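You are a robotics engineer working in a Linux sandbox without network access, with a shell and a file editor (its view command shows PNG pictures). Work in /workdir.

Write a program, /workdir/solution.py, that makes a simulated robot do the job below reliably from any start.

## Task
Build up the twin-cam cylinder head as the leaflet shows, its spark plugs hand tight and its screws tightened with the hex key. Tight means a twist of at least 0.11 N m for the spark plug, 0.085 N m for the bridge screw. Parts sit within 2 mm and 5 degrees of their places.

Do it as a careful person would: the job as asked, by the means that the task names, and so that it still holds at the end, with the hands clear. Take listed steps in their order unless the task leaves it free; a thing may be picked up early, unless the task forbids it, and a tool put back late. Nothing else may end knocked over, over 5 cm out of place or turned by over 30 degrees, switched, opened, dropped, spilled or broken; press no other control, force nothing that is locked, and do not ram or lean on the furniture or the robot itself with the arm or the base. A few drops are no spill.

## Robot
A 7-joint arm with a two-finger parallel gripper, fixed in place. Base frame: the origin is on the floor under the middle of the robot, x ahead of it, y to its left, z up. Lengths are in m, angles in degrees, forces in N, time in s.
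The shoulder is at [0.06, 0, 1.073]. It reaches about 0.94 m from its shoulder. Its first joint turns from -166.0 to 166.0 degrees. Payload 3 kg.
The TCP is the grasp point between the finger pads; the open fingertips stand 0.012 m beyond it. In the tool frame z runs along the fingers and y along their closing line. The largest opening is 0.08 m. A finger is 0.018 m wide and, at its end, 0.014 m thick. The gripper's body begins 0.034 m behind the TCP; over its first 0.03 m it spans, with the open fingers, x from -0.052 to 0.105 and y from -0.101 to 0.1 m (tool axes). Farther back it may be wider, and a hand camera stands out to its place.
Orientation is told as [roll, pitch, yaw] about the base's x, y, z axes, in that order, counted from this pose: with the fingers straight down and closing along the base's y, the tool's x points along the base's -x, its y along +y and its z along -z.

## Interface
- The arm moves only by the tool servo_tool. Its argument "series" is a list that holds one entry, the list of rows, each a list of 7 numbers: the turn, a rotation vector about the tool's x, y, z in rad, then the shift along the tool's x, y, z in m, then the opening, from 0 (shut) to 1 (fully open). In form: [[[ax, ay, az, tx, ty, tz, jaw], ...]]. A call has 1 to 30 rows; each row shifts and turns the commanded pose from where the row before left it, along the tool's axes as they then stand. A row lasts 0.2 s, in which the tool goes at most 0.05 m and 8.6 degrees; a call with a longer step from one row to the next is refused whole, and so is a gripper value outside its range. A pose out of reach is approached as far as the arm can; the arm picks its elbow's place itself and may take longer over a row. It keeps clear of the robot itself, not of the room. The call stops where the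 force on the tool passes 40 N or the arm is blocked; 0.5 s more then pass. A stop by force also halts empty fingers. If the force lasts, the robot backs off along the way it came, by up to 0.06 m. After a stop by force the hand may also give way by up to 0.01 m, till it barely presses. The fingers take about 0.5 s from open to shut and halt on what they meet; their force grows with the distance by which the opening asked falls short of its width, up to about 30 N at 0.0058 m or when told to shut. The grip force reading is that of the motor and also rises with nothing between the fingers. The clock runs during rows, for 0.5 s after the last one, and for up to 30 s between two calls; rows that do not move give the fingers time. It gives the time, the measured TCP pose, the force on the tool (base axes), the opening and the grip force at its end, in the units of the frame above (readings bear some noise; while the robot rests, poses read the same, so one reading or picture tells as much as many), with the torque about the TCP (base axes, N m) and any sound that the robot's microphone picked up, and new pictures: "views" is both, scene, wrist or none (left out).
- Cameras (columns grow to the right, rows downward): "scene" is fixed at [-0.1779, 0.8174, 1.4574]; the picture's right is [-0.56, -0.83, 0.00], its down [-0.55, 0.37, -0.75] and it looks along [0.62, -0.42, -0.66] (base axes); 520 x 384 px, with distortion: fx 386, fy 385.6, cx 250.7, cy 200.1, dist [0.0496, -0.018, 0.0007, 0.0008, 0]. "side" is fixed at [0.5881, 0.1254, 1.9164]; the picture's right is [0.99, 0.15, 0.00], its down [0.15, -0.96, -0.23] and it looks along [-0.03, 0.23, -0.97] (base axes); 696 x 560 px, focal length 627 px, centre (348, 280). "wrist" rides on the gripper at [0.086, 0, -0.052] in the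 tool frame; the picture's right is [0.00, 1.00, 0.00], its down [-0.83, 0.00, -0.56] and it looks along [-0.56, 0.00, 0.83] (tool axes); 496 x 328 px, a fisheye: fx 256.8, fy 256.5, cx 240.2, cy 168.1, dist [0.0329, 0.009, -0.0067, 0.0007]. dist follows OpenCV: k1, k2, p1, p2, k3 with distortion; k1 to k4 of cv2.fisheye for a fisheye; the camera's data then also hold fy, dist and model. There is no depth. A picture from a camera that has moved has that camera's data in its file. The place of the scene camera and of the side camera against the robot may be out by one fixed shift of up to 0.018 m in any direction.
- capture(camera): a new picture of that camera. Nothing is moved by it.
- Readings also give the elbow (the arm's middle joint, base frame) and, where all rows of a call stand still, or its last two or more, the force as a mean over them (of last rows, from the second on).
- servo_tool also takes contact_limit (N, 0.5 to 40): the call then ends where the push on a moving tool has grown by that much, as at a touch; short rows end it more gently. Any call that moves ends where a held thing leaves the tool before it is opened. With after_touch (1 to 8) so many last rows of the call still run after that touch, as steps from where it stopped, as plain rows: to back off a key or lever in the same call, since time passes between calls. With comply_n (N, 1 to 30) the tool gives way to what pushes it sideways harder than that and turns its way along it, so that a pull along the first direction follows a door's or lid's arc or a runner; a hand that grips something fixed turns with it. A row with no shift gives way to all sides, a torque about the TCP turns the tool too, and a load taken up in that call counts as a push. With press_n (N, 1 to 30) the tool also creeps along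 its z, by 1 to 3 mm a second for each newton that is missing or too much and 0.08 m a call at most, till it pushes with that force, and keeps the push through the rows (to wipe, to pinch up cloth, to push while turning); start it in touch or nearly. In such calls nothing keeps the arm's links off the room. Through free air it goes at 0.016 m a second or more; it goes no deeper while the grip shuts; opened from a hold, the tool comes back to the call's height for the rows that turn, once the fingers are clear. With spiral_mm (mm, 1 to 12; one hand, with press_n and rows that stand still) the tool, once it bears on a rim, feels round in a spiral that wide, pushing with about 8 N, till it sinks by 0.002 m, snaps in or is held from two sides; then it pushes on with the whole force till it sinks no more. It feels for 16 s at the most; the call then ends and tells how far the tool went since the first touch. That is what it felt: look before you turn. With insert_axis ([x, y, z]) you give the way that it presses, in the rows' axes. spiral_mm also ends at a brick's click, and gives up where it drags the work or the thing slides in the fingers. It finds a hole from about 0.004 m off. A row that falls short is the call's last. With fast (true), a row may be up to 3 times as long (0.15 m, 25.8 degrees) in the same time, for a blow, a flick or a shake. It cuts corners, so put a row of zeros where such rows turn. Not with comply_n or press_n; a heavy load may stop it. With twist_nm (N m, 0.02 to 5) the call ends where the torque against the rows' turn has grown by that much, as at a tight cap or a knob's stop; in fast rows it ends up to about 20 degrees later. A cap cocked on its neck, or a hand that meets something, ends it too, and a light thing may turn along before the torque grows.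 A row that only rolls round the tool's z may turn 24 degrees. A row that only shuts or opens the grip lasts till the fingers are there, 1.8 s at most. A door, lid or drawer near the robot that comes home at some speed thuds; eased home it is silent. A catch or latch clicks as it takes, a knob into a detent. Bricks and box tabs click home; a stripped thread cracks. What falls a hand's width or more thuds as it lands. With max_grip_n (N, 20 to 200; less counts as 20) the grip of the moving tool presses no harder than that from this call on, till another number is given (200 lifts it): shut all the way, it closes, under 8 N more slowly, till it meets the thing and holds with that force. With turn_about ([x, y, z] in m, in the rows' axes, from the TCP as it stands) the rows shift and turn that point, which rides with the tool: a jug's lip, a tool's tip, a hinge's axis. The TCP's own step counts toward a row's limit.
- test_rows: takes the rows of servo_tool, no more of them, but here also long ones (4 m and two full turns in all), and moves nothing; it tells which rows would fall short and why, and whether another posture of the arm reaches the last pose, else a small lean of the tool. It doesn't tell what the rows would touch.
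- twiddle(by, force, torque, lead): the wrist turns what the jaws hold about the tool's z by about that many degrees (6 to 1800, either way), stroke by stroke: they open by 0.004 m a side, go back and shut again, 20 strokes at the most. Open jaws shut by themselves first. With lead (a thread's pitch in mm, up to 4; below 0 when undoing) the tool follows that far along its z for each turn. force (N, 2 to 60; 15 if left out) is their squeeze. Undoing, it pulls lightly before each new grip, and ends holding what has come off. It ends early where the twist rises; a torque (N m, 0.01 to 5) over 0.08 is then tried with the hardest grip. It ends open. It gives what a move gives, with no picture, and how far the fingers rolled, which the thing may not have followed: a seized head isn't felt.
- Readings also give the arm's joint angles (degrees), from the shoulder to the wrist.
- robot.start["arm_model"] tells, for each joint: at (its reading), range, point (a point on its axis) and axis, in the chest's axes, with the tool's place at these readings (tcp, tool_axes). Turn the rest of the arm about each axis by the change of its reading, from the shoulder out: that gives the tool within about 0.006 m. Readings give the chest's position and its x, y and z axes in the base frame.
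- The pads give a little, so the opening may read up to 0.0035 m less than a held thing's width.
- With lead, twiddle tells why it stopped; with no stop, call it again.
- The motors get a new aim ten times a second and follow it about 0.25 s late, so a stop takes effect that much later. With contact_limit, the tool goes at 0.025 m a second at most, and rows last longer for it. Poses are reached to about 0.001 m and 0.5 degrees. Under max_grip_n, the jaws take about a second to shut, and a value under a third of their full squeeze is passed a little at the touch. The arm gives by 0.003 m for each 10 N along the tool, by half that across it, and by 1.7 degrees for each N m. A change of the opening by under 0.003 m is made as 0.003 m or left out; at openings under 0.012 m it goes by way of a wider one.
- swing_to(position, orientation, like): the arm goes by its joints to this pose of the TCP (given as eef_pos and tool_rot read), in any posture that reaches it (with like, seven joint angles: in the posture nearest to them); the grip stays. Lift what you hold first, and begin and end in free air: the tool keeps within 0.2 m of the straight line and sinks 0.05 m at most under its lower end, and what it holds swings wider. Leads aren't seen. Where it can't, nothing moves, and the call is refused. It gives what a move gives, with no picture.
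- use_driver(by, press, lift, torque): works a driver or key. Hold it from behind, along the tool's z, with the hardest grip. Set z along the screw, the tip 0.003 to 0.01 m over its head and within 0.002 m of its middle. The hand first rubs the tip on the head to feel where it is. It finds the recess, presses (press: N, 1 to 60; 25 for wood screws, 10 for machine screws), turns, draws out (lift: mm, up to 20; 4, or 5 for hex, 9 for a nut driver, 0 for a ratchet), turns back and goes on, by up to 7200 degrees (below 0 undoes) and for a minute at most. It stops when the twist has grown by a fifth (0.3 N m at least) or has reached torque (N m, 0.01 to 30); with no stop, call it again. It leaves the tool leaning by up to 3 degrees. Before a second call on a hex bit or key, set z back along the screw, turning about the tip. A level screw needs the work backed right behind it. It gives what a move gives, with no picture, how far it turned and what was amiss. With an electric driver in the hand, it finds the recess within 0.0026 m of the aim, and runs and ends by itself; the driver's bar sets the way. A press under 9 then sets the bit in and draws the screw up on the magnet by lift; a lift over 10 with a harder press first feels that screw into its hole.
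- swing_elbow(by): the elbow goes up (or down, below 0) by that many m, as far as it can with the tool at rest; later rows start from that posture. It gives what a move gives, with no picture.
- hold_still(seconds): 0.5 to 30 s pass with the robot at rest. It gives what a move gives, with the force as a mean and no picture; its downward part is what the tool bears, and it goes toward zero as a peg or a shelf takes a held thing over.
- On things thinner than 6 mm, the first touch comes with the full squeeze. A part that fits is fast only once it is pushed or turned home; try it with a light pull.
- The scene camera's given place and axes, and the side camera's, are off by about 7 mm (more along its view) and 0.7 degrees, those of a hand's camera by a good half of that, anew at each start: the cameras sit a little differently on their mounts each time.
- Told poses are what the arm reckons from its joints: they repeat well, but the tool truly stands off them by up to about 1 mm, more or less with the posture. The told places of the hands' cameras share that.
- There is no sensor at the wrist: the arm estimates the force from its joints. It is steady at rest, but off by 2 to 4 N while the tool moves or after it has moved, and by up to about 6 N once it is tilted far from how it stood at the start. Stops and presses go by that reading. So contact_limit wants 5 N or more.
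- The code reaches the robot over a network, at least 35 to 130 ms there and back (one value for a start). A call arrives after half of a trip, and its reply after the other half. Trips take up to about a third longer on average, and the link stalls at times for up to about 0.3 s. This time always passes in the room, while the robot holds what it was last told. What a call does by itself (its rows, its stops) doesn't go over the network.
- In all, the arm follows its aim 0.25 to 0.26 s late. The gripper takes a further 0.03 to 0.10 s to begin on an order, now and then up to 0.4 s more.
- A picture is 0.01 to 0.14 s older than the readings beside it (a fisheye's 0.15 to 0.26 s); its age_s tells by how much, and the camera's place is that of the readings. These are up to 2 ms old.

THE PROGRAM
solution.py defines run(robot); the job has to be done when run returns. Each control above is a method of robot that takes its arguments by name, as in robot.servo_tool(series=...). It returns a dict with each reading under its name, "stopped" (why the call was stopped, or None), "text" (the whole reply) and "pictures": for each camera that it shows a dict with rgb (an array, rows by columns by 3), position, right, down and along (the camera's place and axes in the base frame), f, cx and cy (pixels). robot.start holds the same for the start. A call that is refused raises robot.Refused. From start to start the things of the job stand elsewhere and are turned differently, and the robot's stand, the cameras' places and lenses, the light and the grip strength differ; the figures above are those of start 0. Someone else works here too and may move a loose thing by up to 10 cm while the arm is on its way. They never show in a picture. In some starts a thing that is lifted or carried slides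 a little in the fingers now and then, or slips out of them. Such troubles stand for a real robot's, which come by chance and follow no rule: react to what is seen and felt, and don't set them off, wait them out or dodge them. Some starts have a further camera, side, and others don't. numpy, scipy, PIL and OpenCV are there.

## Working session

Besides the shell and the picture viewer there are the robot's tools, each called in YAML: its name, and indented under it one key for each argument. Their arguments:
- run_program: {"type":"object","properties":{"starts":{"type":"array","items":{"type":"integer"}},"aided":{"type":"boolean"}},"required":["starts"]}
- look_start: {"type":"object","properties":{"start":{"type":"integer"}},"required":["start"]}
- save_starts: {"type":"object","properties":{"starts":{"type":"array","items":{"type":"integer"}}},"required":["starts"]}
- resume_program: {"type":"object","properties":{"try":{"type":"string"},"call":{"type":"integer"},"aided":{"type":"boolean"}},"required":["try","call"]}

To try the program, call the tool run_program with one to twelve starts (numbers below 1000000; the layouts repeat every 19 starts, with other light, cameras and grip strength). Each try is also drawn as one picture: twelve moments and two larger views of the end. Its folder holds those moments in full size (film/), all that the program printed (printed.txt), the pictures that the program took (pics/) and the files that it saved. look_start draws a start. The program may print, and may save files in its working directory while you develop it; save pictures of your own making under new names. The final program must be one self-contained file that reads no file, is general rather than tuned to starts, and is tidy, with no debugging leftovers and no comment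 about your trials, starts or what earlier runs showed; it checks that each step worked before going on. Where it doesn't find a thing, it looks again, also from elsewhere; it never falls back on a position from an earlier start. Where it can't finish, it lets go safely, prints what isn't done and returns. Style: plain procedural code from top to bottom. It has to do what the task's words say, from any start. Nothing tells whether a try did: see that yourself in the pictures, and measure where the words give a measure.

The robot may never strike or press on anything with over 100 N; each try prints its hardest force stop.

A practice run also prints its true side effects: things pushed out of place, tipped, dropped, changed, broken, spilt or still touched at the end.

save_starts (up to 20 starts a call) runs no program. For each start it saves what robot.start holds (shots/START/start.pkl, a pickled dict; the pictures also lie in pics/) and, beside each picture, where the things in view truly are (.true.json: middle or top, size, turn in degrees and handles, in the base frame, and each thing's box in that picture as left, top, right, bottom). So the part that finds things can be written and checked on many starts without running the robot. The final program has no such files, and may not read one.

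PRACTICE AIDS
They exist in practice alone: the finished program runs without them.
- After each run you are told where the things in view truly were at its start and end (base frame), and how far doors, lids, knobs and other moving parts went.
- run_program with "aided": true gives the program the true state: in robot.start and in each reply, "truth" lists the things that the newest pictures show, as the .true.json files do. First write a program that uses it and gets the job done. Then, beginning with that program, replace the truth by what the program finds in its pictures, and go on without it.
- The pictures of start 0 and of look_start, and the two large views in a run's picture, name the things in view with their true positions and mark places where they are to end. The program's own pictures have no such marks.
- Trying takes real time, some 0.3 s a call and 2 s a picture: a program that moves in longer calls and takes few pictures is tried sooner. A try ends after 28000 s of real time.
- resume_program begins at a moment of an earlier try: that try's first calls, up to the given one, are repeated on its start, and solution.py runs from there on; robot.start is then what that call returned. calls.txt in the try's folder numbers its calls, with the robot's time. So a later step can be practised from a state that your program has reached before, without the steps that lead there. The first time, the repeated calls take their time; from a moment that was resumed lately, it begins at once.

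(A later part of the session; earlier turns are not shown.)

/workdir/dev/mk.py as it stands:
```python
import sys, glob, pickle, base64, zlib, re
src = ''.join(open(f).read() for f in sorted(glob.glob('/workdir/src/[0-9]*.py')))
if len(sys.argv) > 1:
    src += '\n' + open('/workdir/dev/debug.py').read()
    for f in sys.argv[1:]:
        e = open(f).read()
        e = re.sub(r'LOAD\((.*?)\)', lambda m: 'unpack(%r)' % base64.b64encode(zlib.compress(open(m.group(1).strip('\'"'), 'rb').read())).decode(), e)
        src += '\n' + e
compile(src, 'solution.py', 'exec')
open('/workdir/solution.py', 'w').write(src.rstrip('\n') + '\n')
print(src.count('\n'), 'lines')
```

```bash
cd /workdir; sed -n 395,500p solution.py; sed -n 1195,1335p solution.py
```

```text
    across = 2 * np.stack([-along[:, 1], along[:, 0]], 1)
    soft = cv2.GaussianBlur(cam['rgb'], (0, 0), 1.2)
    shifts = grid(reach, reach, 1)[..., :2].reshape(-1, 1, 2)
    change = ((sample(soft, at + across + shifts) - sample(soft, at - across + shifts)) * marks[:, 6:]).sum(2)
    return shifts[(np.clip(change, -50, 50) * sample(cam['clear'], at + shifts)).sum(1).argmax(), 0]


# ---------------------------------------------------------------- the shapes of things
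# A shape is a list of convex solids, given in mm in the thing's own frame.

WOOD, BLACK, STEEL, WHITE, BLUE, RED, BROWN, GREEN, FLOOR, MIRROR, SHADE = range(11)
COLOURS = np.array([[62, 46, 25], [8, 8, 8], [45, 45, 45], [90, 88, 82], [12, 28, 62], [62, 12, 12],
                    [42, 26, 15], [12, 32, 16], [35, 25, 22], [30, 24, 15], [12, 8, 5]])


def solid(corners, colour):
    """A convex solid: its corners, its planes, and points along its edges with the two normals that meet there."""
    corners = np.array(corners, float) / 1000
    hull = ConvexHull(corners)
    edges = []
    for face, neighbours in enumerate(hull.neighbors):
        for k, other in enumerate(neighbours):
            first, second = hull.equations[[face, other], :3]
            if other > face and first @ second < 0.9999:
                a, b = corners[np.delete(hull.simplices[face], k)]
                n = int(np.clip(np.linalg.norm(b - a) / 0.002, 1, 30))
                edges += [[*(a + (i + 0.5) / n * (b - a)), *unit(b - a), *first, *second] for i in range(n)]
    return dict(corners=corners, planes=np.unique(hull.equations.round(6), axis=0), edges=np.array(edges),
                colour=colour)


def box(low, high, colour):
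    return solid([(x, y, z) for x in (low[0], high[0]) for y in (low[1], high[1]) for z in (low[2], high[2])], colour)


def circle(r, sides=20):
    a = np.linspace(0, 2 * np.pi, sides, endpoint=False)
    return r * np.stack([np.cos(a), np.sin(a)], 1)


def post(low, high, r, colour, at=(0, 0), top_r=None):
    """A cylinder or cone along z."""
    return solid([(*(p + at), z) for z, size in ((low, r), (high, top_r or r)) for p in circle(size)], colour)


def bar(low, high, section, colour):
    """A prism along x."""
    return solid([(x, *p) for x in (low, high) for p in section], colour)


def lobe(middle, toward):
    nose = 15 * np.array([np.sin(np.radians(toward)), np.cos(np.radians(toward))])
    return bar(middle - 6.2, middle + 6.2, [*circle(12), *(circle(5, 12) + nose)], STEEL)


def camshaft(colour, hub, hub_r, timing):
    return ([bar(-78, -8.3, circle(8.8), BLACK), bar(-8.3, 8.3, circle(9), colour), bar(8.3, 78, circle(8.8), BLACK),
             bar(78, 99.3, circle(11), STEEL), bar(-101, -78, circle(11), STEEL), bar(-106.5, -100, circle(14), STEEL),
             bar(-112, -106.5, circle(25.5), BLACK), bar(-112 - hub, -112, circle(hub_r), colour)]
            + [lobe(x, timing * np.sign(x)) for x in (-59.5, -24.5, 24.5, 59.5)])


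def tappet(r):
    return [post(0, 24, r, MIRROR), post(11, 13.3, r + 0.03, BLACK)]


def bridge():
    """A bar on three feet, with the half-round bearings between them."""
    feet = [[(-72, 0), (-54.3, 0), (-52, 7), (-72, 7)], [(-72, 7), (-52, 7), (-47, 11), (-72, 11)],
            [(-31.7, 0), (0, 0), (0, 7), (-34, 7)], [(-34, 7), (0, 7), (0, 11), (-39, 11)]]
    return ([box((-9, -72, 11), (9, 72, 18), MIRROR)]
            + [bar(-9, 9, np.array(foot) * [side, 1], MIRROR) for foot in feet for side in (-1, 1)]
            + [post(-0.1, 18.1, r, BLACK, (0, y)) for y, r in ((-64, 2.9), (-19, 3.5), (19, 3.5), (64, 2.9))])


def cylinder_head():
    """The casting on its green plate, with bolts, dowels, bearing walls, port flanges and studs."""
    parts = [box((-121, -96, -82), (121, 96, -73), GREEN), box((-94, -67, -73), (94, 67, -16), STEEL),
             box((-97.5, -72, -16), (97.5, 72, 0), STEEL)]
    for a, b in product((-1, 1), (-1, 1)):
        parts += [post(-73, -66, 6.5, STEEL, (109 * a, 84 * b)), post(22, 31, 3.5, STEEL, (88 * a, 19 * b)),
                  box((79 * a, 0, 0), (97.5 * a, 72 * b, 22.5), STEEL),
                  box((8 * a, 66 * b, -59), (76 * a, 77 * b, -21), STEEL),
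                  box((11 * a, 77 * b, -43), (17 * a, 88 * b, -37), STEEL),
                  box((67 * a, 77 * b, -43), (73 * a, 88 * b, -37), STEEL)]
    return parts


OCTAGON = np.array([(y * a, z * b) for y, z in ((8.2, 6), (4.6, 9.7)) for a in (-1, 1) for b in (-1, 1)])
SHAPES = {
    'plug': [post(0, 12.8, 6.6, BLACK), post(12.8, 21.7, 8.9, STEEL), post(21.7, 32.6, 10.3, STEEL),
             post(32.6, 67.7, 6, WHITE), post(67.7, 75.8, 2.5, STEEL)],
    'large tappet': tappet(15),
    'small tappet': tappet(13) + [post(23, 24.1, 9.75, BLACK)],
    'inlet cam': camshaft(BLUE, 14, 20, -44),
    'exhaust cam': camshaft(RED, 1.5, 15, 44),
    'bridge': bridge(),
    'screw': [post(0, 24.8, 2.75, BLACK), post(24.8, 30.6, 4.8, BLACK)],
    'key': [solid([(x * a, *(p * size)) for x, size in ((33.2, 1), (36.7, 0.6))
                   for a in (-1, 1) for p in OCTAGON], RED),
            post(-24.5, -9, 4.5, RED, top_r=8), post(-102, -24.5, 2.6, BLACK), box((-5, -4, 9), (5, 4, 9.8), BLACK)],
    'stand': [box((-35, -35, 0), (35, 35, 40), BROWN)],
    'block': [box((-115, -30, 0), (115, 30, 20), BROWN)]
             + [post(19, 20.1, r, BLACK, (x, 0))
                for x, r in ((-95, 3.2), (-65, 3.2), (-35, 3.2), (-5, 3.2), (40, 7), (90, 7))],
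    'rack': [box((-100, -70, 0), (100, 70, 8), BROWN)]
                       + np.clip(2 - spare / 0.025, 0, 2))
        good[good] = reached & (spare > 0.01)
    good &= times_among(tools, arm['blocked']) < 2
    return np.where(good, cost + 6 * times_among(tools, arm['failed']), np.inf)


# ---------------------------------------------------------------- ways to hold things
# A grip is the tool's pose in the thing's frame, the thing's width there, a cost, and what it is good for:
# to fit the thing into its place, to carry it, to drag it between the fingers, or to press on it with shut fingers.

FIT, CARRY, DRAG, PRESS = ANY_USE = 0, 1, 2, 3


def grip(middle, closing, pointing, width, cost, use, within=np.eye(4)):
    """The pads' middle lies at a point given in mm. The hand may take it either way round."""
    axes = np.array([np.cross(closing, pointing), closing, pointing]).T
    pose = frame(axes, np.array(middle) / 1000) @ shift(0, 0, -0.003)
    return [dict(pose=within @ pose @ turn(Z, half), width=width / 1000, cost=cost, use=use,
                 opening=0.0 if use == PRESS else min(width / 1000 + 2 * PLAY, 0.08)) for half in (0, 180)]


def slanted(degrees, toward=X):
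    """Down the z axis, leaning toward another axis."""
    return np.sin(np.radians(degrees)) * toward - np.cos(np.radians(degrees)) * Z


def corner(degrees):
    """How far a pad reaches beyond its middle, in mm, when the hand leans by this much."""
    return 9 * (abs(np.sin(np.radians(degrees))) + abs(np.cos(np.radians(degrees))))


SLANTS = 0, -15, 15, -30, 30, -43, 43


def stem_grips(at, width, depths, fits):
    """Grips across a plug or a screw; the pads reach past its axis by one of the depths."""
    return [g for n, depth in enumerate(depths) for slant in (35, 45, 55, 70, 90, 110, 125, 135)
            for g in grip((depth - corner(slant), 0, at), Y, slanted(slant), width,
                          1.5 * n + (abs(slant - 45) / 20 if fits and slant < 60 else 0),
                          FIT if fits and slant < 60 and n < 2 else CARRY)]


def skew_grips(kind, at, skews, tips, asides=(0,), slants=SLANTS):
    """Grips at an angle to a lying plug or screw, which turns between the pads.

    They take it so far from its middle, the pads stand aside by so much, and the fingertips end at these heights (mm).
    """
    rest, grips = STOCK[kind][1][0], []
    axis = 1000 * apply(rest, (size_of(kind) / 2 + at / 1000) * Z)[2] * Z
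    for skew, aside in product(skews, asides):
        within = inverse(rest) @ shift(at / 1000, 0, 0) @ turn(Z, skew)
        points = 1000 * apply(inverse(within), surface_of(kind))
        between = points[abs(points[:, 0] - aside) < 12, 1]
        cost = 3 + abs(np.sin(np.radians(2 * skew))) + abs(aside) / 4
        for (n, tip), slant in product(enumerate(tips), slants):
            middle = np.array([aside, (between.min() + between.max()) / 2, tip + corner(slant)])
            if np.abs(apply(turn(Y, slant), middle - axis)[::2]).max() < 7.7:       # the axis lies between the pads
                grips += grip(middle, Y, slanted(slant), np.ceil(np.ptp(between)), cost + n, CARRY, within)
    return grips


def press_grips(points, within=np.eye(4)):
    """The shut fingertips on top of a thing, at one of these points in mm."""
    return [g for point in points for yaw in range(0, 180, 15) for slant in SLANTS
            for g in grip((0, 0, corner(slant)), Y, slanted(slant), 0, 3, PRESS,
                          within @ shift(np.array(point) / 1000) @ turn(Z, yaw) @ shift(offset(slant) / 1000, 0, 0))]


def offset(slant):
    """Where the pads' middle lies, in mm, from the lowest edge of fingertips that lean by this much."""
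    return 9 * np.sign(slant) * (np.cos(np.radians(slant)) - abs(np.sin(np.radians(slant))))


def tappet_grips(width):
    return ([g for slant in (0, 10, 20, 30, 40)
             for g in grip((0, 0, 11.7 + corner(slant)), Y, slanted(slant), width, 0, FIT)]
            + [g for x, z, slant in ((0, 14, 15), (0, 14, 30), (0, 14, 45), (-7, 18, 47), (0, 9, 155), (0, 9, 180))
               for g in grip((x, 0, z), Y, slanted(slant), width, 1 - x / 3, CARRY)]
            + [g for slant in range(45, 136, 15)
               for g in grip((-3, 0, 12 + (90 - slant) / 15), Y, slanted(slant), width, 2, CARRY)]
            + [g for slant in (0, 15) for roll in (-12, 12)
               for g in grip((0, 0, 0), Y, slanted(slant), width + 3, 3, CARRY, shift(0, 0, 0.02) @ turn(X, roll))]
            + [g for slant in (0, 15, 30, 45)
               for g in grip((offset(slant), 0, 24 + corner(slant)), Y, slanted(slant), 0, 3, PRESS)])


def cam_grips(balance):
    """Grips on a camshaft. The farther from its point of balance it is held, the sooner it tips in the fingers."""
    stations = [(-42, z, 0, 17.6, z / 2 + 1, FIT) for z in (-2, 0, 1.5)] + [(-6, -3.5, 0, 17.6, 0, FIT)]
    stations += [(1 if slant > 20 else -4, 0, slant, 17.6, 1 + abs(slant) / 15, FIT) for slant in (0, -15, 15, -30, 30)]
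    stations += [(42, 0, 0, 17.6, 5, DRAG), (-88, 0, 0, 22, 5, DRAG), (-86, 0, -20, 22, 5, DRAG)]
    stations += [(90, 0, slant, 22, 5, DRAG) for slant in (20, 0, -20, -40)]
    across = [g for x, z, slant, width, cost, use in stations for roll in (*range(0, 360, 6), -9, -15)
              for g in grip((x, 0, z), Y, slanted(slant), width,
                            cost + 7 * (abs(x - balance) > 30 and use == FIT), use, turn(X, roll))]
    return across + [g for roll in range(-180, 180, 10)
                     for g in grip((0, 0, 18.3), X, -Z, 61.4, 4, CARRY if abs(roll) < 45 else DRAG, turn(X, roll))]


def bridge_grips(side, use):
    return ([g for at in (0, -14, 14, -26, 26, -45, 45, -62, 62) for slant in SLANTS
             for g in grip((0, at, 3.5 + corner(slant)), X, slanted(slant, Y), 18, abs(at) / 12 + abs(slant) / 30,
                           use if abs(at) < 30 else DRAG, side)]
            + press_grips([(0, at, 18) for at in (0, -45, 45)], side))


def key_grips():
    """Grips across the handle; on its ends, to set a fallen key upright; and for moving the key as it lies."""
    flat, steep = inverse(STOCK['key'][1][1]), SLANTS + (-53, 53)
    return ([g for slant in steep
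             for g in grip((0, 0, -3 if slant else 0), Y, slanted(slant), 16.5, 0, CARRY if slant else FIT)]
            + [g for slant in steep for g in grip((0, 0, 0), X, slanted(slant, Y), 73.5, 1, CARRY)]
            + [g for slant in (-55, -45, 45, 55)
               for g in grip((0, -5.7 * np.sign(slant), 0), X, slanted(slant, Y), 73.5, 3, CARRY)]
            + [g for x in (-22, 22) for slant in SLANTS
               for g in grip((x, 0, 1.5 + corner(slant)), Y, slanted(slant), 19.4, 3, CARRY, flat)]
            + [g for slant in (0, -15, 15)
               for g in grip((0, 23, 1.5 + corner(slant)), X, slanted(slant, Y), 14, 3, CARRY, flat)]
            + [g for y in (45, 70, 90) for slant in SLANTS
               for g in grip((0, y, 1 + corner(slant)), X, slanted(slant, Y), 6, 4, DRAG, flat)]
            + press_grips([(x, 0, 16.4) for x in (0, -22, 22)], flat))


GRIPS = {
    'plug': stem_grips(50, 12, (8.5, 6, 4), True) + stem_grips(27, 21, (8,), False) + stem_grips(59, 12, (6,), False)
            + skew_grips('plug', 7, (-45, -30, -15, 15, 30, 45, 90), (1.5, 6))
            + press_grips([(-11, 0, 20), (12, 0, 16), (25, 0, 16)], inverse(STOCK['plug'][1][0])),
    'screw': stem_grips(27.7, 10, (3.9, 2.5), True) + stem_grips(12, 6, (2.7,), False)
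             + skew_grips('screw', 0, range(-75, 91, 15), (0.8, 2.5))
             + skew_grips('screw', 12, (*range(-50, 51, 10), -80, 80, 90), (0.8,), (0, -4, 4, -7, 7),
                          SLANTS + (-36, 36)),
    'large tappet': tappet_grips(30),
    'small tappet': tappet_grips(26),
    'inlet cam': cam_grips(-44),
    'exhaust cam': cam_grips(-22),
    'bridge': [g for n, side in enumerate(SIDES) for g in bridge_grips(side, CARRY if n else FIT)],
    'key': key_grips(),
}


def sound_grips(kind, grips):
```

```bash
cd /workdir/dev; export OMP_NUM_THREADS=1 OPENBLAS_NUM_THREADS=1; (timeout 500 python3 fake.py 3 > /tmp/f3.txt 2>&1 &) ; timeout 500 python3 fake.py 7 > /tmp/f7.txt 2>&1; sleep 20; cut -c1-900 /tmp/f3.txt /tmp/f7.txt
```

```text
3 84 s: plu (4s) DRAG3 plug [  40. -115.] [ 57. -19.] 21 plu~ down [-403.  -50.] plu lar lar lar lar sma sma sma sma inl stow inl exh bri bri scr scr~ down [-380. -124.] scr scr~ down [-380. -124.] scr scr~ down [-382. -123.] scr key stow
7 82 s: plu~ down [230. 135.] plu plu~ down [241. 138.] plu lar lar lar lar sma sma sma sma inl exh (2s) (3s) DRAG3 bridge [159. -25.] [76. 26.] 11 bri (2s) DRAG3 bridge [ -3. 148.] [158. -27.] 13 bri swing_elbow scr scr scr~ down [-350. -149.] scr scr~ down [-347. -165.] scr key stow
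```

```bash
cd /workdir; python3 dev/mk.py; cp -r src /tmp/src_034; cp solution.py /tmp/solution_034.py; grep -n -i 'debug\|truth\|pickle\|open(' solution.py; md5sum solution.py
```

```text
2364 lines
70a4d428d47fb6c2835731d9e5998939  solution.py
```

run_program:
  starts: [200,201,202,203,204,205,206,207,208,209,210,211]

```text
start 200: the program ran to its end; ended at 2624 s after 693 calls; force stops 1, the hardest at 40 N; side effects: none; picture: runs/034_start200/film.png
truly, at the start (base frame, m): large tappet middle [0.908, 0.156, 0.752], turned -150.0 degrees; large tappet middle [0.661, 0.338, 0.752], turned 156.0 degrees; large tappet middle [0.576, 0.028, 0.752], turned -129.0 degrees; large tappet middle [0.54, -0.09, 0.752], turned 99.0 degrees; small tappet middle [0.487, 0.097, 0.752], turned 34.0 degrees; small tappet middle [0.559, -0.026, 0.752], turned 169.0 degrees; small tappet middle [0.572, 0.091, 0.752], turned -32.0 degrees; small tappet middle [0.539, 0.215, 0.752], turned 82.0 degrees; inlet camshaft middle [0.671, 0.163, 0.776], turned -74.0 degrees; exhaust camshaft middle [0.749, 0.18, 0.776], turned -74.0 degrees; bearing bridge middle [0.816, -0.252, 0.749], turned -104.0 degrees; bearing bridge middle [0.76, -0.333, 0.749], turned -64.0 degrees; spark plug middle [0.641, -0.293, 0.75], turned 2.0 degrees; spark plug middle [0.584, -0.19, 0.75], turned -23.0 degrees; bridge screw middle [0.597, -0.586, 0.744], turned -122.0 degrees; bridge screw middle [0.709, -0.259, 0.744], turned -62.0 degrees
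truly, at the end (base frame, m): large tappet middle [0.753, -0.159, 0.819], turned -69.0 degrees; large tappet middle [0.753, -0.075, 0.819], turned -63.0 degrees; large tappet middle [0.753, -0.041, 0.819], turned -147.0 degrees; large tappet middle [0.753, -0.125, 0.819], turned 178.0 degrees; small tappet middle [0.667, -0.125, 0.819], turned 64.0 degrees; small tappet middle [0.667, -0.075, 0.819], turned -49.0 degrees; small tappet middle [0.667, -0.159, 0.819], turned -113.0 degrees; small tappet middle [0.667, -0.04, 0.819], turned -167.0 degrees; inlet camshaft middle [0.753, -0.087, 0.844], turned -90.0 degrees; exhaust camshaft middle [0.667, -0.092, 0.844], turned -90.0 degrees; bearing bridge middle [0.71, -0.188, 0.853], turned 90.0 degrees; bearing bridge middle [0.71, -0.012, 0.853], turned 90.0 degrees; spark plug middle [0.71, -0.058, 0.848], turned 25.0 degrees; spark plug middle [0.71, -0.142, 0.848], turned 179.0 degrees; bridge screw middle [0.646, -0.188, 0.853], turned -104.0 degrees; bridge screw middle [0.774, -0.188, 0.853], turned -175.0 degrees
Trying again: the screw has slipped out of the fingers
Trying again: the screw has slid in the fingers

start 201: the program ran to its end; ended at 2571 s after 694 calls; force stops 0; side effects: none; picture: runs/034_start201/film.png
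truly, at the start (base frame, m): large tappet middle [0.372, 0.333, 0.752], turned -62.0 degrees; large tappet middle [0.12, 0.493, 0.752], turned 177.0 degrees; large tappet middle [0.127, 0.662, 0.752], turned -102.0 degrees; large tappet middle [0.281, 0.471, 0.752], turned -101.0 degrees; small tappet middle [0.18, 0.517, 0.752], turned -17.0 degrees; small tappet middle [0.5, 0.606, 0.752], turned -177.0 degrees; small tappet middle [0.228, 0.439, 0.752], turned 95.0 degrees; small tappet middle [0.396, 0.257, 0.752], turned 3.0 degrees; inlet camshaft middle [0.302, 0.561, 0.776], turned -51.0 degrees; exhaust camshaft middle [0.368, 0.607, 0.776], turned -51.0 degrees; bearing bridge middle [0.713, 0.324, 0.749], turned -19.0 degrees; bearing bridge middle [0.812, 0.265, 0.749], turned 110.0 degrees; spark plug middle [0.448, 0.202, 0.75], turned -81.0 degrees; spark plug middle [0.513, 0.243, 0.75], turned -118.0 degrees; bridge screw middle [0.426, 0.3, 0.744], turned -89.0 degrees; bridge screw middle [0.792, 0.006, 0.744], turned -178.0 degrees
truly, at the end (base frame, m): large tappet middle [0.585, 0.409, 0.819], turned -24.0 degrees; large tappet middle [0.526, 0.468, 0.819], turned -158.0 degrees; large tappet middle [0.55, 0.444, 0.819], turned 33.0 degrees; large tappet middle [0.61, 0.384, 0.819], turned -55.0 degrees; small tappet middle [0.524, 0.348, 0.819], turned 78.0 degrees; small tappet middle [0.549, 0.323, 0.819], turned -38.0 degrees; small tappet middle [0.465, 0.408, 0.819], turned 90.0 degrees; small tappet middle [0.49, 0.383, 0.819], turned 149.0 degrees; inlet camshaft middle [0.558, 0.436, 0.844], turned -45.0 degrees; exhaust camshaft middle [0.501, 0.371, 0.844], turned -45.0 degrees; bearing bridge middle [0.6, 0.334, 0.853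], turned -46.0 degrees; bearing bridge middle [0.475, 0.458, 0.853], turned -45.0 degrees; spark plug middle [0.508, 0.426, 0.848], turned -75.0 degrees; spark plug middle [0.567, 0.366, 0.848], turned -159.0 degrees; bridge screw middle [0.645, 0.379, 0.853], turned -103.0 degrees; bridge screw middle [0.52, 0.503, 0.853], turned -31.0 degrees
Trying again: the large tappet has slipped out of the fingers
Trying again: the key does not go into its place
Trying again: the stand is not where it was
Trying again: the arm did not get there: None

start 202: the program ran to its end; ended at 2382 s after 656 calls; force stops 0; side effects: none; picture: runs/034_start202/film.png
truly, at the start (base frame, m): large tappet middle [0.216, 0.418, 0.752], turned 61.0 degrees; large tappet middle [0.178, 0.554, 0.752], turned 26.0 degrees; large tappet middle [0.153, 0.638, 0.752], turned -10.0 degrees; large tappet middle [0.616, 0.522, 0.752], turned -113.0 degrees; small tappet middle [0.303, 0.416, 0.752], turned -176.0 degrees; small tappet middle [0.323, 0.323, 0.752], turned -178.0 degrees; small tappet middle [0.53, 0.617, 0.752], turned -99.0 degrees; small tappet middle [0.29, 0.477, 0.752], turned 169.0 degrees; inlet camshaft middle [0.322, 0.574, 0.776], turned -52.0 degrees; exhaust camshaft middle [0.388, 0.618, 0.776], turned -52.0 degrees; bearing bridge middle [0.692, 0.427, 0.749], turned -154.0 degrees; bearing bridge middle [0.535, 0.091, 0.749], turned 57.0 degrees; spark plug middle [0.64, 0.317, 0.752], turned -83.0 degrees; spark plug middle [0.467, 0.181, 0.75], turned 142.0 degrees; bridge screw middle [0.4, 0.331, 0.744], turned -152.0 degrees; bridge screw middle [0.632, -0.03, 0.744], turned -89.0 degrees
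truly, at the end (base frame, m): large tappet middle [0.55, 0.444, 0.819], turned -125.0 degrees; large tappet middle [0.585, 0.409, 0.819], turned -49.0 degrees; large tappet middle [0.526, 0.469, 0.819], turned -55.0 degrees; large tappet middle [0.61, 0.385, 0.819], turned 18.0 degrees; small tappet middle [0.524, 0.349, 0.819], turned -11.0 degrees; small tappet middle [0.464, 0.408, 0.819], turned -143.0 degrees; small tappet middle [0.549, 0.324, 0.819], turned -26.0 degrees; small tappet middle [0.49, 0.383, 0.819], turned -96.0 degrees; inlet camshaft middle [0.558, 0.436, 0.844], turned -45.0 degrees; exhaust camshaft middle [0.501, 0.371, 0.844], turned -45.0 degrees; bearing bridge middle [0.6, 0.334, 0.853], turned -45.0 degrees; bearing bridge middle [0.475, 0.458, 0.853], turned -45.0 degrees; spark plug middle [0.567, 0.367, 0.848], turned -155.0 degrees; spark plug middle [0.508, 0.426, 0.848], turned 46.0 degrees; bridge screw middle [0.645, 0.379, 0.853], turned -72.0 degrees; bridge screw middle [0.43, 0.413, 0.853], turned -107.0 degrees

start 203: the program ran to its end; ended at 2309 s after 603 calls; force stops 0; side effects: none; picture: runs/034_start203/film.png
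truly, at the start (base frame, m): large tappet middle [0.489, 0.507, 0.752], turned 161.0 degrees; large tappet middle [0.156, 0.441, 0.752], turned -132.0 degrees; large tappet middle [0.272, 0.236, 0.752], turned -39.0 degrees; large tappet middle [0.066, 0.529, 0.752], turned -6.0 degrees; small tappet middle [-0.007, 0.488, 0.752], turned -30.0 degrees; small tappet middle [0.288, 0.652, 0.752], turned 153.0 degrees; small tappet middle [0.27, 0.352, 0.752], turned -64.0 degrees; small tappet middle [0.186, 0.322, 0.752], turned 42.0 degrees; inlet camshaft middle [0.196, 0.508, 0.776], turned -41.0 degrees; exhaust camshaft middle [0.253, 0.564, 0.776], turned -41.0 degrees; bearing bridge middle [0.6, 0.164, 0.749], turned 7.0 degrees; bearing bridge middle [0.763, 0.198, 0.749], turned 9.0 degrees; spark plug middle [0.376, 0.13, 0.75], turned 29.0 degrees; spark plug middle [0.512, -0.039, 0.75], turned 42.0 degrees; bridge screw middle [0.402, 0.174, 0.744], turned -170.0 degrees; bridge screw middle [0.667, 0.102, 0.744], turned 83.0 degrees
truly, at the end (base frame, m): large tappet middle [0.539, 0.314, 0.819], turned 95.0 degrees; large tappet middle [0.479, 0.373, 0.819], turned 4.0 degrees; large tappet middle [0.515, 0.339, 0.819], turned 36.0 degrees; large tappet middle [0.455, 0.398, 0.819], turned -50.0 degrees; small tappet middle [0.394, 0.337, 0.819], turned 125.0 degrees; small tappet middle [0.454, 0.278, 0.819], turned -51.0 degrees; small tappet middle [0.419, 0.312, 0.819], turned 111.0 degrees; small tappet middle [0.479, 0.253, 0.819], turned -83.0 degrees; inlet camshaft middle [0.488, 0.365, 0.844], turned -45.0 degrees; exhaust camshaft middle [0.431, 0.3, 0.844], turned -45.0 degrees; bearing bridge middle [0.404, 0.387, 0.853],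 turned -45.0 degrees; bearing bridge middle [0.529, 0.264, 0.853], turned -45.0 degrees; spark plug middle [0.437, 0.355, 0.848], turned -180.0 degrees; spark plug middle [0.496, 0.296, 0.848], turned -160.0 degrees; bridge screw middle [0.574, 0.309, 0.853], turned -113.0 degrees; bridge screw middle [0.45, 0.433, 0.853], turned -59.0 degrees

start 204: the program ran to its end; ended at 2619 s after 667 calls; force stops 1, the hardest at 40 N; side effects: none; picture: runs/034_start204/film.png
truly, at the start (base frame, m): large tappet middle [0.392, 0.581, 0.752], turned 96.0 degrees; large tappet middle [0.35, 0.314, 0.752], turned 71.0 degrees; large tappet middle [0.341, 0.741, 0.752], turned -120.0 degrees; large tappet middle [0.339, 0.528, 0.752], turned 64.0 degrees; small tappet middle [0.404, 0.7, 0.752], turned -10.0 degrees; small tappet middle [0.704, 0.561, 0.752], turned 20.0 degrees; small tappet middle [0.383, 0.419, 0.752], turned 115.0 degrees; small tappet middle [0.355, 0.625, 0.752], turned -1.0 degrees; inlet camshaft middle [0.532, 0.618, 0.776], turned -85.0 degrees; exhaust camshaft middle [0.612, 0.619, 0.776], turned -85.0 degrees; bearing bridge middle [0.394, -0.196, 0.749], turned 85.0 degrees; bearing bridge middle [0.701, -0.012, 0.749], turned 163.0 degrees; spark plug middle [0.619, 0.112, 0.75], turned -174.0 degrees; spark plug middle [0.387, 0.211, 0.75], turned 90.0 degrees; bridge screw middle [0.718, 0.235, 0.744], turned 21.0 degrees; bridge screw middle [0.481, 0.137, 0.744], turned -171.0 degrees
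truly, at the end (base frame, m): large tappet middle [0.603, 0.276, 0.819], turned 114.0 degrees; large tappet middle [0.603, 0.325, 0.819], turned 11.0 degrees; large tappet middle [0.603, 0.241, 0.819], turned -130.0 degrees; large tappet middle [0.603, 0.36, 0.819], turned 163.0 degrees; small tappet middle [0.517, 0.359, 0.819], turned -61.0 degrees; small tappet middle [0.517, 0.241, 0.819], turned 61.0 degrees; small tappet middle [0.517, 0.276, 0.819], turned 74.0 degrees; small tappet middle [0.517, 0.324, 0.819], turned -160.0 degrees; inlet camshaft middle [0.603, 0.314, 0.844], turned -90.0 degrees; exhaust camshaft middle [0.517, 0.308, 0.844], turned -90.0 degrees; bearing bridge middle [0.56, 0.212, 0.853], turned -90.0 degrees; bearing bridge middle [0.56, 0.388, 0.853], turned -90.0 degrees; spark plug middle [0.56, 0.342, 0.848], turned -118.0 degrees; spark plug middle [0.56, 0.258, 0.848], turned 170.0 degrees; bridge screw middle [0.624, 0.212, 0.853], turned -90.0 degrees; bridge screw middle [0.624, 0.388, 0.853], turned -70.0 degrees

start 205: the program ran to its end; ended at 2791 s after 790 calls; force stops 0; side effects: none; picture: runs/034_start205/film.png
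truly, at the start (base frame, m): large tappet middle [0.45, 0.129, 0.752], turned 5.0 degrees; large tappet middle [0.526, 0.06, 0.752], turned 159.0 degrees; large tappet middle [0.538, 0.231, 0.752], turned 114.0 degrees; large tappet middle [0.545, 0.175, 0.752], turned -140.0 degrees; small tappet middle [0.482, -0.075, 0.752], turned 13.0 degrees; small tappet middle [0.5, 0.329, 0.752], turned 117.0 degrees; small tappet middle [0.583, 0.088, 0.752], turned -8.0 degrees; small tappet middle [0.429, -0.251, 0.752], turned 40.0 degrees; inlet camshaft middle [0.645, 0.134, 0.776], turned -89.0 degrees; exhaust camshaft middle [0.83, 0.197, 0.758], turned -94.0 degrees; bearing bridge middle [0.499, -0.196, 0.749], turned 11.0 degrees; bearing bridge middle [0.732, -0.396, 0.749], turned -63.0 degrees; spark plug middle [0.447, -0.446, 0.75], turned -159.0 degrees; spark plug middle [0.61, -0.399, 0.75], turned 8.0 degrees; bridge screw middle [0.659, -0.304, 0.744], turned -163.0 degrees; bridge screw middle [0.83, -0.143, 0.744], turned -78.0 degrees
truly, at the end (base frame, m): large tappet middle [0.703, -0.125, 0.819], turned -128.0 degrees; large tappet middle [0.703, -0.091, 0.819], turned 118.0 degrees; large tappet middle [0.703, -0.209, 0.819], turned 154.0 degrees; large tappet middle [0.703, -0.174, 0.819], turned 160.0 degrees; small tappet middle [0.617, -0.209, 0.819], turned -57.0 degrees; small tappet middle [0.617, -0.125, 0.819], turned -84.0 degrees; small tappet middle [0.617, -0.175, 0.819], turned -59.0 degrees; small tappet middle [0.617, -0.091, 0.819], turned 50.0 degrees; inlet camshaft middle [0.703, -0.137, 0.844], turned -90.0 degrees; exhaust camshaft middle [0.617, -0.142, 0.844], turned -90.0 degrees; bearing bridge middle [0.66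, -0.238, 0.853], turned 90.0 degrees; bearing bridge middle [0.66, -0.062, 0.853], turned -90.0 degrees; spark plug middle [0.66, -0.108, 0.848], turned -13.0 degrees; spark plug middle [0.66, -0.192, 0.848], turned 166.0 degrees; bridge screw middle [0.724, -0.062, 0.853], turned 116.0 degrees; bridge screw middle [0.724, -0.238, 0.853], turned -106.0 degrees
Trying again: the arm did not get there: stopped in row 2: the held thing left the tool; the commanded pose is now the measured one
Trying again: the large tappet has slipped out of the fingers
Trying again: the exhaust cam has slipped out of the fingers
Trying again: the screw has slipped out of the fingers

start 206: the program ran to its end; ended at 2474 s after 703 calls; force stops 0; side effects: none; picture: runs/034_start206/film.png
truly, at the start (base frame, m): large tappet middle [0.229, 0.493, 0.752], turned -58.0 degrees; large tappet middle [0.148, 0.494, 0.752], turned 127.0 degrees; large tappet middle [0.439, 0.178, 0.752], turned 142.0 degrees; large tappet middle [0.305, 0.513, 0.752], turned 67.0 degrees; small tappet middle [0.466, 0.259, 0.752], turned -177.0 degrees; small tappet middle [0.409, 0.412, 0.752], turned 77.0 degrees; small tappet middle [0.342, 0.312, 0.752], turned -109.0 degrees; small tappet middle [0.234, 0.608, 0.752], turned 56.0 degrees; inlet camshaft middle [0.404, 0.55, 0.776], turned -28.0 degrees; exhaust camshaft middle [0.447, 0.618, 0.776], turned -28.0 degrees; bearing bridge middle [0.811, 0.313, 0.749], turned 46.0 degrees; bearing bridge middle [0.766, 0.136, 0.749], turned 27.0 degrees; spark plug middle [0.884, 0.177, 0.75], turned -122.0 degrees; spark plug middle [0.743, 0.269, 0.75], turned 125.0 degrees; bridge screw middle [0.491, 0.195,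 0.744], turned -94.0 degrees; bridge screw middle [0.47, 0.315, 0.748], turned -10.0 degrees
truly, at the end (base frame, m): large tappet middle [0.596, 0.398, 0.819], turned -62.0 degrees; large tappet middle [0.656, 0.338, 0.819], turned 121.0 degrees; large tappet middle [0.621, 0.373, 0.819], turned -32.0 degrees; large tappet middle [0.681, 0.314, 0.819], turned 102.0 degrees; small tappet middle [0.62, 0.253, 0.819], turned -121.0 degrees; small tappet middle [0.56, 0.312, 0.819], turned -123.0 degrees; small tappet middle [0.595, 0.277, 0.819], turned 177.0 degrees; small tappet middle [0.536, 0.337, 0.819], turned 11.0 degrees; inlet camshaft middle [0.629, 0.365, 0.844], turned -45.0 degrees; exhaust camshaft middle [0.572, 0.3, 0.844], turned -45.0 degrees; bearing bridge middle [0.671, 0.263, 0.853], turned 135.0 degrees; bearing bridge middle [0.546, 0.387, 0.853], turned -45.0 degrees; spark plug middle [0.578, 0.355, 0.848], turned 177.0 degrees; spark plug middle [0.638, 0.296, 0.848], turned -97.0 degrees; bridge screw middle [0.501, 0.342, 0.853], turned -131.0 degrees; bridge screw middle [0.716, 0.308, 0.853], turned 167.0 degrees

start 207: the program ran to its end; ended at 2367 s after 602 calls; force stops 0; side effects: none; picture: runs/034_start207/film.png
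truly, at the start (base frame, m): large tappet middle [0.135, 0.526, 0.752], turned -132.0 degrees; large tappet middle [0.048, 0.518, 0.752], turned -93.0 degrees; large tappet middle [-0.056, 0.599, 0.752], turned -40.0 degrees; large tappet middle [0.335, 0.8, 0.752], turned -174.0 degrees; small tappet middle [0.067, 0.62, 0.752], turned 123.0 degrees; small tappet middle [0.31, 0.609, 0.752], turned -87.0 degrees; small tappet middle [0.137, 0.455, 0.752], turned 6.0 degrees; small tappet middle [0.261, 0.366, 0.752], turned -162.0 degrees; inlet camshaft middle [0.155, 0.669, 0.776], turned -42.0 degrees; exhaust camshaft middle [0.213, 0.725, 0.776], turned -42.0 degrees; bearing bridge middle [0.584, 0.301, 0.749], turned 118.0 degrees; bearing bridge middle [0.546, 0.195, 0.749], turned -132.0 degrees; spark plug middle [0.356, 0.278, 0.75], turned 79.0 degrees; spark plug middle [0.639, 0.069, 0.75], turned 179.0 degrees; bridge screw middle [0.754, 0.293, 0.744], turned -136.0 degrees; bridge screw middle [0.295, 0.254, 0.744], turned -111.0 degrees
truly, at the end (base frame, m): large tappet middle [0.444, 0.48, 0.819], turned 144.0 degrees; large tappet middle [0.409, 0.514, 0.819], turned 92.0 degrees; large tappet middle [0.384, 0.539, 0.819], turned 46.0 degrees; large tappet middle [0.468, 0.455, 0.819], turned -109.0 degrees; small tappet middle [0.348, 0.454, 0.819], turned 159.0 degrees; small tappet middle [0.408, 0.394, 0.819], turned 138.0 degrees; small tappet middle [0.324, 0.478, 0.819], turned -19.0 degrees; small tappet middle [0.383, 0.419, 0.819], turned -7.0 degrees; inlet camshaft middle [0.417, 0.506, 0.844], turned -45.0 degrees; exhaust camshaft middle [0.36, 0.442, 0.844], turned -45.0 degrees; bearing bridge middle [0.458, 0.405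, 0.853], turned -45.0 degrees; bearing bridge middle [0.334, 0.529, 0.853], turned -45.0 degrees; spark plug middle [0.426, 0.437, 0.848], turned -160.0 degrees; spark plug middle [0.366, 0.496, 0.848], turned -45.0 degrees; bridge screw middle [0.288, 0.484, 0.853], turned -103.0 degrees; bridge screw middle [0.379, 0.574, 0.853], turned -63.0 degrees

start 208: the program ran to its end; ended at 2932 s after 872 calls; force stops 1, the hardest at 40 N; side effects: none; picture: runs/034_start208/film.png
truly, at the start (base frame, m): large tappet middle [0.921, 0.118, 0.752], turned 145.0 degrees; large tappet middle [0.576, -0.002, 0.752], turned 156.0 degrees; large tappet middle [0.584, 0.168, 0.752], turned 69.0 degrees; large tappet middle [0.842, -0.01, 0.752], turned -91.0 degrees; small tappet middle [0.492, 0.157, 0.752], turned 54.0 degrees; small tappet middle [0.589, 0.114, 0.752], turned 85.0 degrees; small tappet middle [0.492, -0.016, 0.752], turned -83.0 degrees; small tappet middle [0.499, 0.271, 0.752], turned -91.0 degrees; inlet camshaft middle [0.69, 0.188, 0.776], turned -90.0 degrees; exhaust camshaft middle [0.58, 0.339, 0.758], turned -80.0 degrees; bearing bridge middle [0.744, -0.281, 0.749], turned 88.0 degrees; bearing bridge middle [0.56, -0.162, 0.749], turned 156.0 degrees; spark plug middle [0.481, -0.331, 0.75], turned -25.0 degrees; spark plug middle [0.545, -0.557, 0.75], turned -141.0 degrees; bridge screw middle [0.725, -0.382, 0.744], turned -34.0 degrees; bridge screw middle [0.497, -0.448, 0.744], turned -167.0 degrees
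truly, at the end (base frame, m): large tappet middle [0.753, -0.125, 0.819], turned -70.0 degrees; large tappet middle [0.753, -0.075, 0.819], turned -55.0 degrees; large tappet middle [0.753, -0.041, 0.819], turned 39.0 degrees; large tappet middle [0.753, -0.159, 0.819], turned 178.0 degrees; small tappet middle [0.667, -0.041, 0.819], turned 65.0 degrees; small tappet middle [0.667, -0.16, 0.819], turned -134.0 degrees; small tappet middle [0.667, -0.076, 0.819], turned 67.0 degrees; small tappet middle [0.667, -0.125, 0.819], turned -32.0 degrees; inlet camshaft middle [0.753, -0.087, 0.844], turned -90.0 degrees; exhaust camshaft middle [0.667, -0.092, 0.844], turned -90.0 degrees; bearing bridge middle [0.71, -0.012, 0.853], turned 89.0 degrees; bearing bridge middle [0.71, -0.188, 0.853], turned 89.0 degrees; spark plug middle [0.71, -0.058, 0.848], turned 122.0 degrees; spark plug middle [0.71, -0.142, 0.848], turned 170.0 degrees; bridge screw middle [0.646, -0.012, 0.853], turned -177.0 degrees; bridge screw middle [0.774, -0.012, 0.853], turned -155.0 degrees
Trying again: the arm did not get there: stopped in row 2: the held thing left the tool; the commanded pose is now the measured one
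Trying again: the bridge has slipped out of the fingers
Trying again: the bridge has slid in the fingers
Trying again: the stand is not where it was
Trying again: the stand is not where it was
Trying again: the stand is not where it was
Trying again: the stand is not where it was
Trying again: the stand is not where it was
Trying again: the stand is not where it was
Stopped: a step failed again and again
Trying again: the block is not where it was
Trying again: the block is not where it was
Trying again: the block is not where it was
Trying again: the key has not stayed in the block
Not done: the key is not known to be back in its stand

start 209: the program ran to its end; ended at 5638 s after 1514 calls; force stops 1, the hardest at 45 N; side effects: none; picture: runs/034_start209/film.png
truly, at the start (base frame, m): large tappet middle [0.404, 0.539, 0.752], turned -155.0 degrees; large tappet middle [0.351, 0.584, 0.752], turned -72.0 degrees; large tappet middle [0.488, 0.376, 0.752], turned 19.0 degrees; large tappet middle [0.26, 0.65, 0.752], turned 178.0 degrees; small tappet middle [0.36, 0.445, 0.752], turned -87.0 degrees; small tappet middle [0.471, 0.293, 0.752], turned -98.0 degrees; small tappet middle [0.419, 0.474, 0.752], turned 132.0 degrees; small tappet middle [0.214, 0.744, 0.752], turned -170.0 degrees; inlet camshaft middle [0.407, 0.655, 0.776], turned -39.0 degrees; exhaust camshaft middle [0.462, 0.714, 0.776], turned -39.0 degrees; bearing bridge middle [0.791, 0.272, 0.749], turned 74.0 degrees; bearing bridge middle [0.925, 0.089, 0.749], turned -130.0 degrees; spark plug middle [0.543, 0.181, 0.75], turned 136.0 degrees; spark plug middle [0.739, 0.202, 0.75], turned -145.0 degrees; bridge screw middle [0.803, 0.447, 0.744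], turned 114.0 degrees; bridge screw middle [0.672, 0.107, 0.744], turned 27.0 degrees
truly, at the end (base frame, m): large tappet middle [0.716, 0.42, 0.819], turned 149.0 degrees; large tappet middle [0.657, 0.48, 0.819], turned -176.0 degrees; large tappet middle [0.691, 0.445, 0.819], turned -55.0 degrees; large tappet middle [0.632, 0.504, 0.819], turned -97.0 degrees; small tappet middle [0.655, 0.359, 0.819], turned 108.0 degrees; small tappet middle [0.571, 0.443, 0.819], turned -81.0 degrees; small tappet middle [0.63, 0.384, 0.819], turned 37.0 degrees; small tappet middle [0.596, 0.419, 0.819], turned -86.0 degrees; inlet camshaft middle [0.664, 0.471, 0.844], turned -45.0 degrees; exhaust camshaft middle [0.607, 0.407, 0.844], turned -45.0 degrees; bearing bridge middle [0.581, 0.494, 0.853], turned -45.0 degrees; bearing bridge middle [0.705, 0.369, 0.853], turned 135.0 degrees; spark plug middle [0.614, 0.461, 0.848], turned 170.0 degrees; spark plug middle [0.673, 0.402, 0.848], turned -139.0 degrees; bridge screw middle [0.751, 0.415, 0.853], turned 30.0 degrees; bridge screw middle [0.536, 0.449, 0.853], turned -99.0 degrees
Trying again: the key has not stayed in the block
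Trying again: the arm did not get there: stopped in row 1: the force on the tool passed its limit at 45 N (the readings are from after the stop); the commanded pose is now the measured one

start 210: the program ran to its end; ended at 2755 s after 772 calls; force stops 1, the hardest at 40 N; side effects: none; picture: runs/034_start210/film.png
truly, at the start (base frame, m): large tappet middle [0.366, 0.365, 0.752], turned 148.0 degrees; large tappet middle [0.199, 0.619, 0.752], turned -76.0 degrees; large tappet middle [0.185, 0.526, 0.752], turned 27.0 degrees; large tappet middle [0.358, 0.572, 0.752], turned -173.0 degrees; small tappet middle [0.273, 0.396, 0.752], turned 69.0 degrees; small tappet middle [0.434, 0.261, 0.752], turned -97.0 degrees; small tappet middle [0.414, 0.505, 0.752], turned -99.0 degrees; small tappet middle [0.253, 0.474, 0.752], turned 162.0 degrees; inlet camshaft middle [0.429, 0.638, 0.776], turned -40.0 degrees; exhaust camshaft middle [0.485, 0.696, 0.776], turned -40.0 degrees; bearing bridge middle [0.731, 0.226, 0.749], turned 134.0 degrees; bearing bridge middle [0.819, 0.242, 0.749], turned -52.0 degrees; spark plug middle [0.82, 0.376, 0.75], turned -96.0 degrees; spark plug middle [0.503, 0.229, 0.75], turned 114.0 degrees; bridge screw middle [0.449, 0.349, 0.744], turned -117.0 degrees; bridge screw middle [0.573, 0.117, 0.744], turned 125.0 degrees
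truly, at the end (base frame, m): large tappet middle [0.596, 0.469, 0.819], turned -154.0 degrees; large tappet middle [0.656, 0.409, 0.819], turned -19.0 degrees; large tappet middle [0.621, 0.444, 0.819], turned -40.0 degrees; large tappet middle [0.681, 0.384, 0.819], turned 73.0 degrees; small tappet middle [0.536, 0.408, 0.819], turned 114.0 degrees; small tappet middle [0.62, 0.324, 0.819], turned 7.0 degrees; small tappet middle [0.56, 0.383, 0.819], turned 26.0 degrees; small tappet middle [0.595, 0.348, 0.819], turned -173.0 degrees; inlet camshaft middle [0.629, 0.436, 0.844], turned -45.0 degrees; exhaust camshaft middle [0.572, 0.371, 0.844], turned -45.0 degrees; bearing bridge middle [0.546, 0.458, 0.853], turned -45.0 degrees; bearing bridge middle [0.67, 0.334, 0.853], turned -45.0 degrees; spark plug middle [0.638, 0.366, 0.848], turned -154.0 degrees; spark plug middle [0.578, 0.426, 0.848], turned 167.0 degrees; bridge screw middle [0.625, 0.288, 0.853], turned -35.0 degrees; bridge screw middle [0.591, 0.503, 0.853], turned 98.0 degrees
Trying again: the large tappet has slipped out of the fingers
Trying again: the small tappet has slipped out of the fingers
Trying again: the inlet cam has slipped out of the fingers
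Trying again: the bridge has slid in the fingers

start 211: the program ran to its end; ended at 2798 s after 719 calls; force stops 0; side effects: none; picture: runs/034_start211/film.png
truly, at the start (base frame, m): large tappet middle [0.574, 0.169, 0.752], turned -38.0 degrees; large tappet middle [0.496, 0.015, 0.752], turned 67.0 degrees; large tappet middle [0.548, 0.299, 0.752], turned 24.0 degrees; large tappet middle [0.485, 0.118, 0.752], turned 28.0 degrees; small tappet middle [0.718, 0.321, 0.752], turned -123.0 degrees; small tappet middle [0.463, -0.135, 0.752], turned -45.0 degrees; small tappet middle [0.55, 0.041, 0.752], turned 28.0 degrees; small tappet middle [0.524, -0.124, 0.752], turned 35.0 degrees; inlet camshaft middle [0.677, 0.13, 0.776], turned -102.0 degrees; exhaust camshaft middle [0.754, 0.108, 0.776], turned -102.0 degrees; bearing bridge middle [0.471, -0.232, 0.749], turned 63.0 degrees; bearing bridge middle [0.647, -0.388, 0.749], turned -73.0 degrees; spark plug middle [0.654, -0.633, 0.75], turned -103.0 degrees; spark plug middle [0.706, -0.297, 0.75], turned -107.0 degrees; bridge screw middle [0.601, -0.452, 0.744], turned 108.0 degrees; bridge screw middle [0.442, -0.559, 0.744], turned 105.0 degrees
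truly, at the end (base frame, m): large tappet middle [0.703, -0.21, 0.819], turned 152.0 degrees; large tappet middle [0.703, -0.126, 0.819], turned -94.0 degrees; large tappet middle [0.703, -0.175, 0.819], turned -96.0 degrees; large tappet middle [0.703, -0.091, 0.819], turned -1.0 degrees; small tappet middle [0.617, -0.126, 0.819], turned -161.0 degrees; small tappet middle [0.617, -0.174, 0.819], turned 74.0 degrees; small tappet middle [0.617, -0.09, 0.819], turned 8.0 degrees; small tappet middle [0.617, -0.21, 0.819], turned 94.0 degrees; inlet camshaft middle [0.703, -0.136, 0.844], turned -90.0 degrees; exhaust camshaft middle [0.617, -0.142, 0.844], turned -90.0 degrees; bearing bridge middle [0.66, -0.062, 0.853], turned -90.0 degrees; bearing bridge middle [0.66, -0.238, 0.853], turned -90.0 degrees; spark plug middle [0.66, -0.192, 0.848], turned -179.0 degrees; spark plug middle [0.66, -0.108, 0.848], turned -121.0 degrees; bridge screw middle [0.724, -0.062, 0.853], turned -67.0 degrees; bridge screw middle [0.596, -0.062, 0.853], turned 171.0 degrees
```

```bash
cd /workdir; ls runs/034_start208 runs/034_start208/film; ls runs/034_start208/pics | wc -l; tail -150 runs/034_start208/calls.txt | cut -c1-150 | head -60
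```

```text
runs/034_start208:
calls.txt
film
film.png
pics
printed.txt
solution.py

runs/034_start208/film:
00_0s.png
01_39s.png
02_98s.png
03_186s.png
04_366s.png
05_672s.png
06_936s.png
07_1454s.png
08_1703s.png
09_1993s.png
10_2544s.png
11_2932s.png
424
723 2527.3 s servo_tool
724 2528.7 s servo_tool
725 2531.0 s servo_tool
726 2532.2 s servo_tool
727 2533.4 s servo_tool
728 2536.2 s servo_tool
729 2538.0 s servo_tool
730 2544.1 s servo_tool
731 2545.1 s servo_tool
732 2549.0 s servo_tool
733 2549.9 s servo_tool
734 2553.8 s servo_tool
735 2554.8 s servo_tool
736 2556.4 s servo_tool
737 2557.3 s servo_tool
738 2558.6 s servo_tool
739 2559.3 s servo_tool
740 2562.7 s servo_tool
741 2564.1 s servo_tool
742 2565.5 s servo_tool
743 2569.3 s servo_tool
744 2570.4 s servo_tool
745 2572.0 s servo_tool
746 2573.0 s servo_tool
747 2578.8 s servo_tool
748 2579.8 s servo_tool
749 2586.2 s servo_tool
750 2587.1 s servo_tool
751 2591.0 s servo_tool
752 2592.0 s servo_tool
753 2596.0 s servo_tool
754 2596.9 s servo_tool
755 2598.8 s servo_tool
756 2599.7 s servo_tool
757 2605.6 s servo_tool
758 2606.6 s servo_tool
759 2612.7 s servo_tool
760 2613.6 s servo_tool
761 2617.6 s servo_tool
762 2618.5 s servo_tool
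763 2622.5 s servo_tool
764 2623.4 s servo_tool
765 2625.2 s servo_tool
766 2626.2 s servo_tool
767 2632.1 s servo_tool
768 2633.0 s servo_tool
769 2639.1 s servo_tool
770 2640.1 s servo_tool
771 2644.0 s servo_tool
772 2645.0 s servo_tool
773 2649.0 s servo_tool
774 2649.9 s servo_tool
775 2651.8 s servo_tool
776 2652.8 s servo_tool
777 2658.6 s servo_tool
778 2659.6 s servo_tool
779 2665.7 s servo_tool
780 2666.7 s servo_tool
781 2670.6 s servo_tool
782 2671.6 s servo_tool
```

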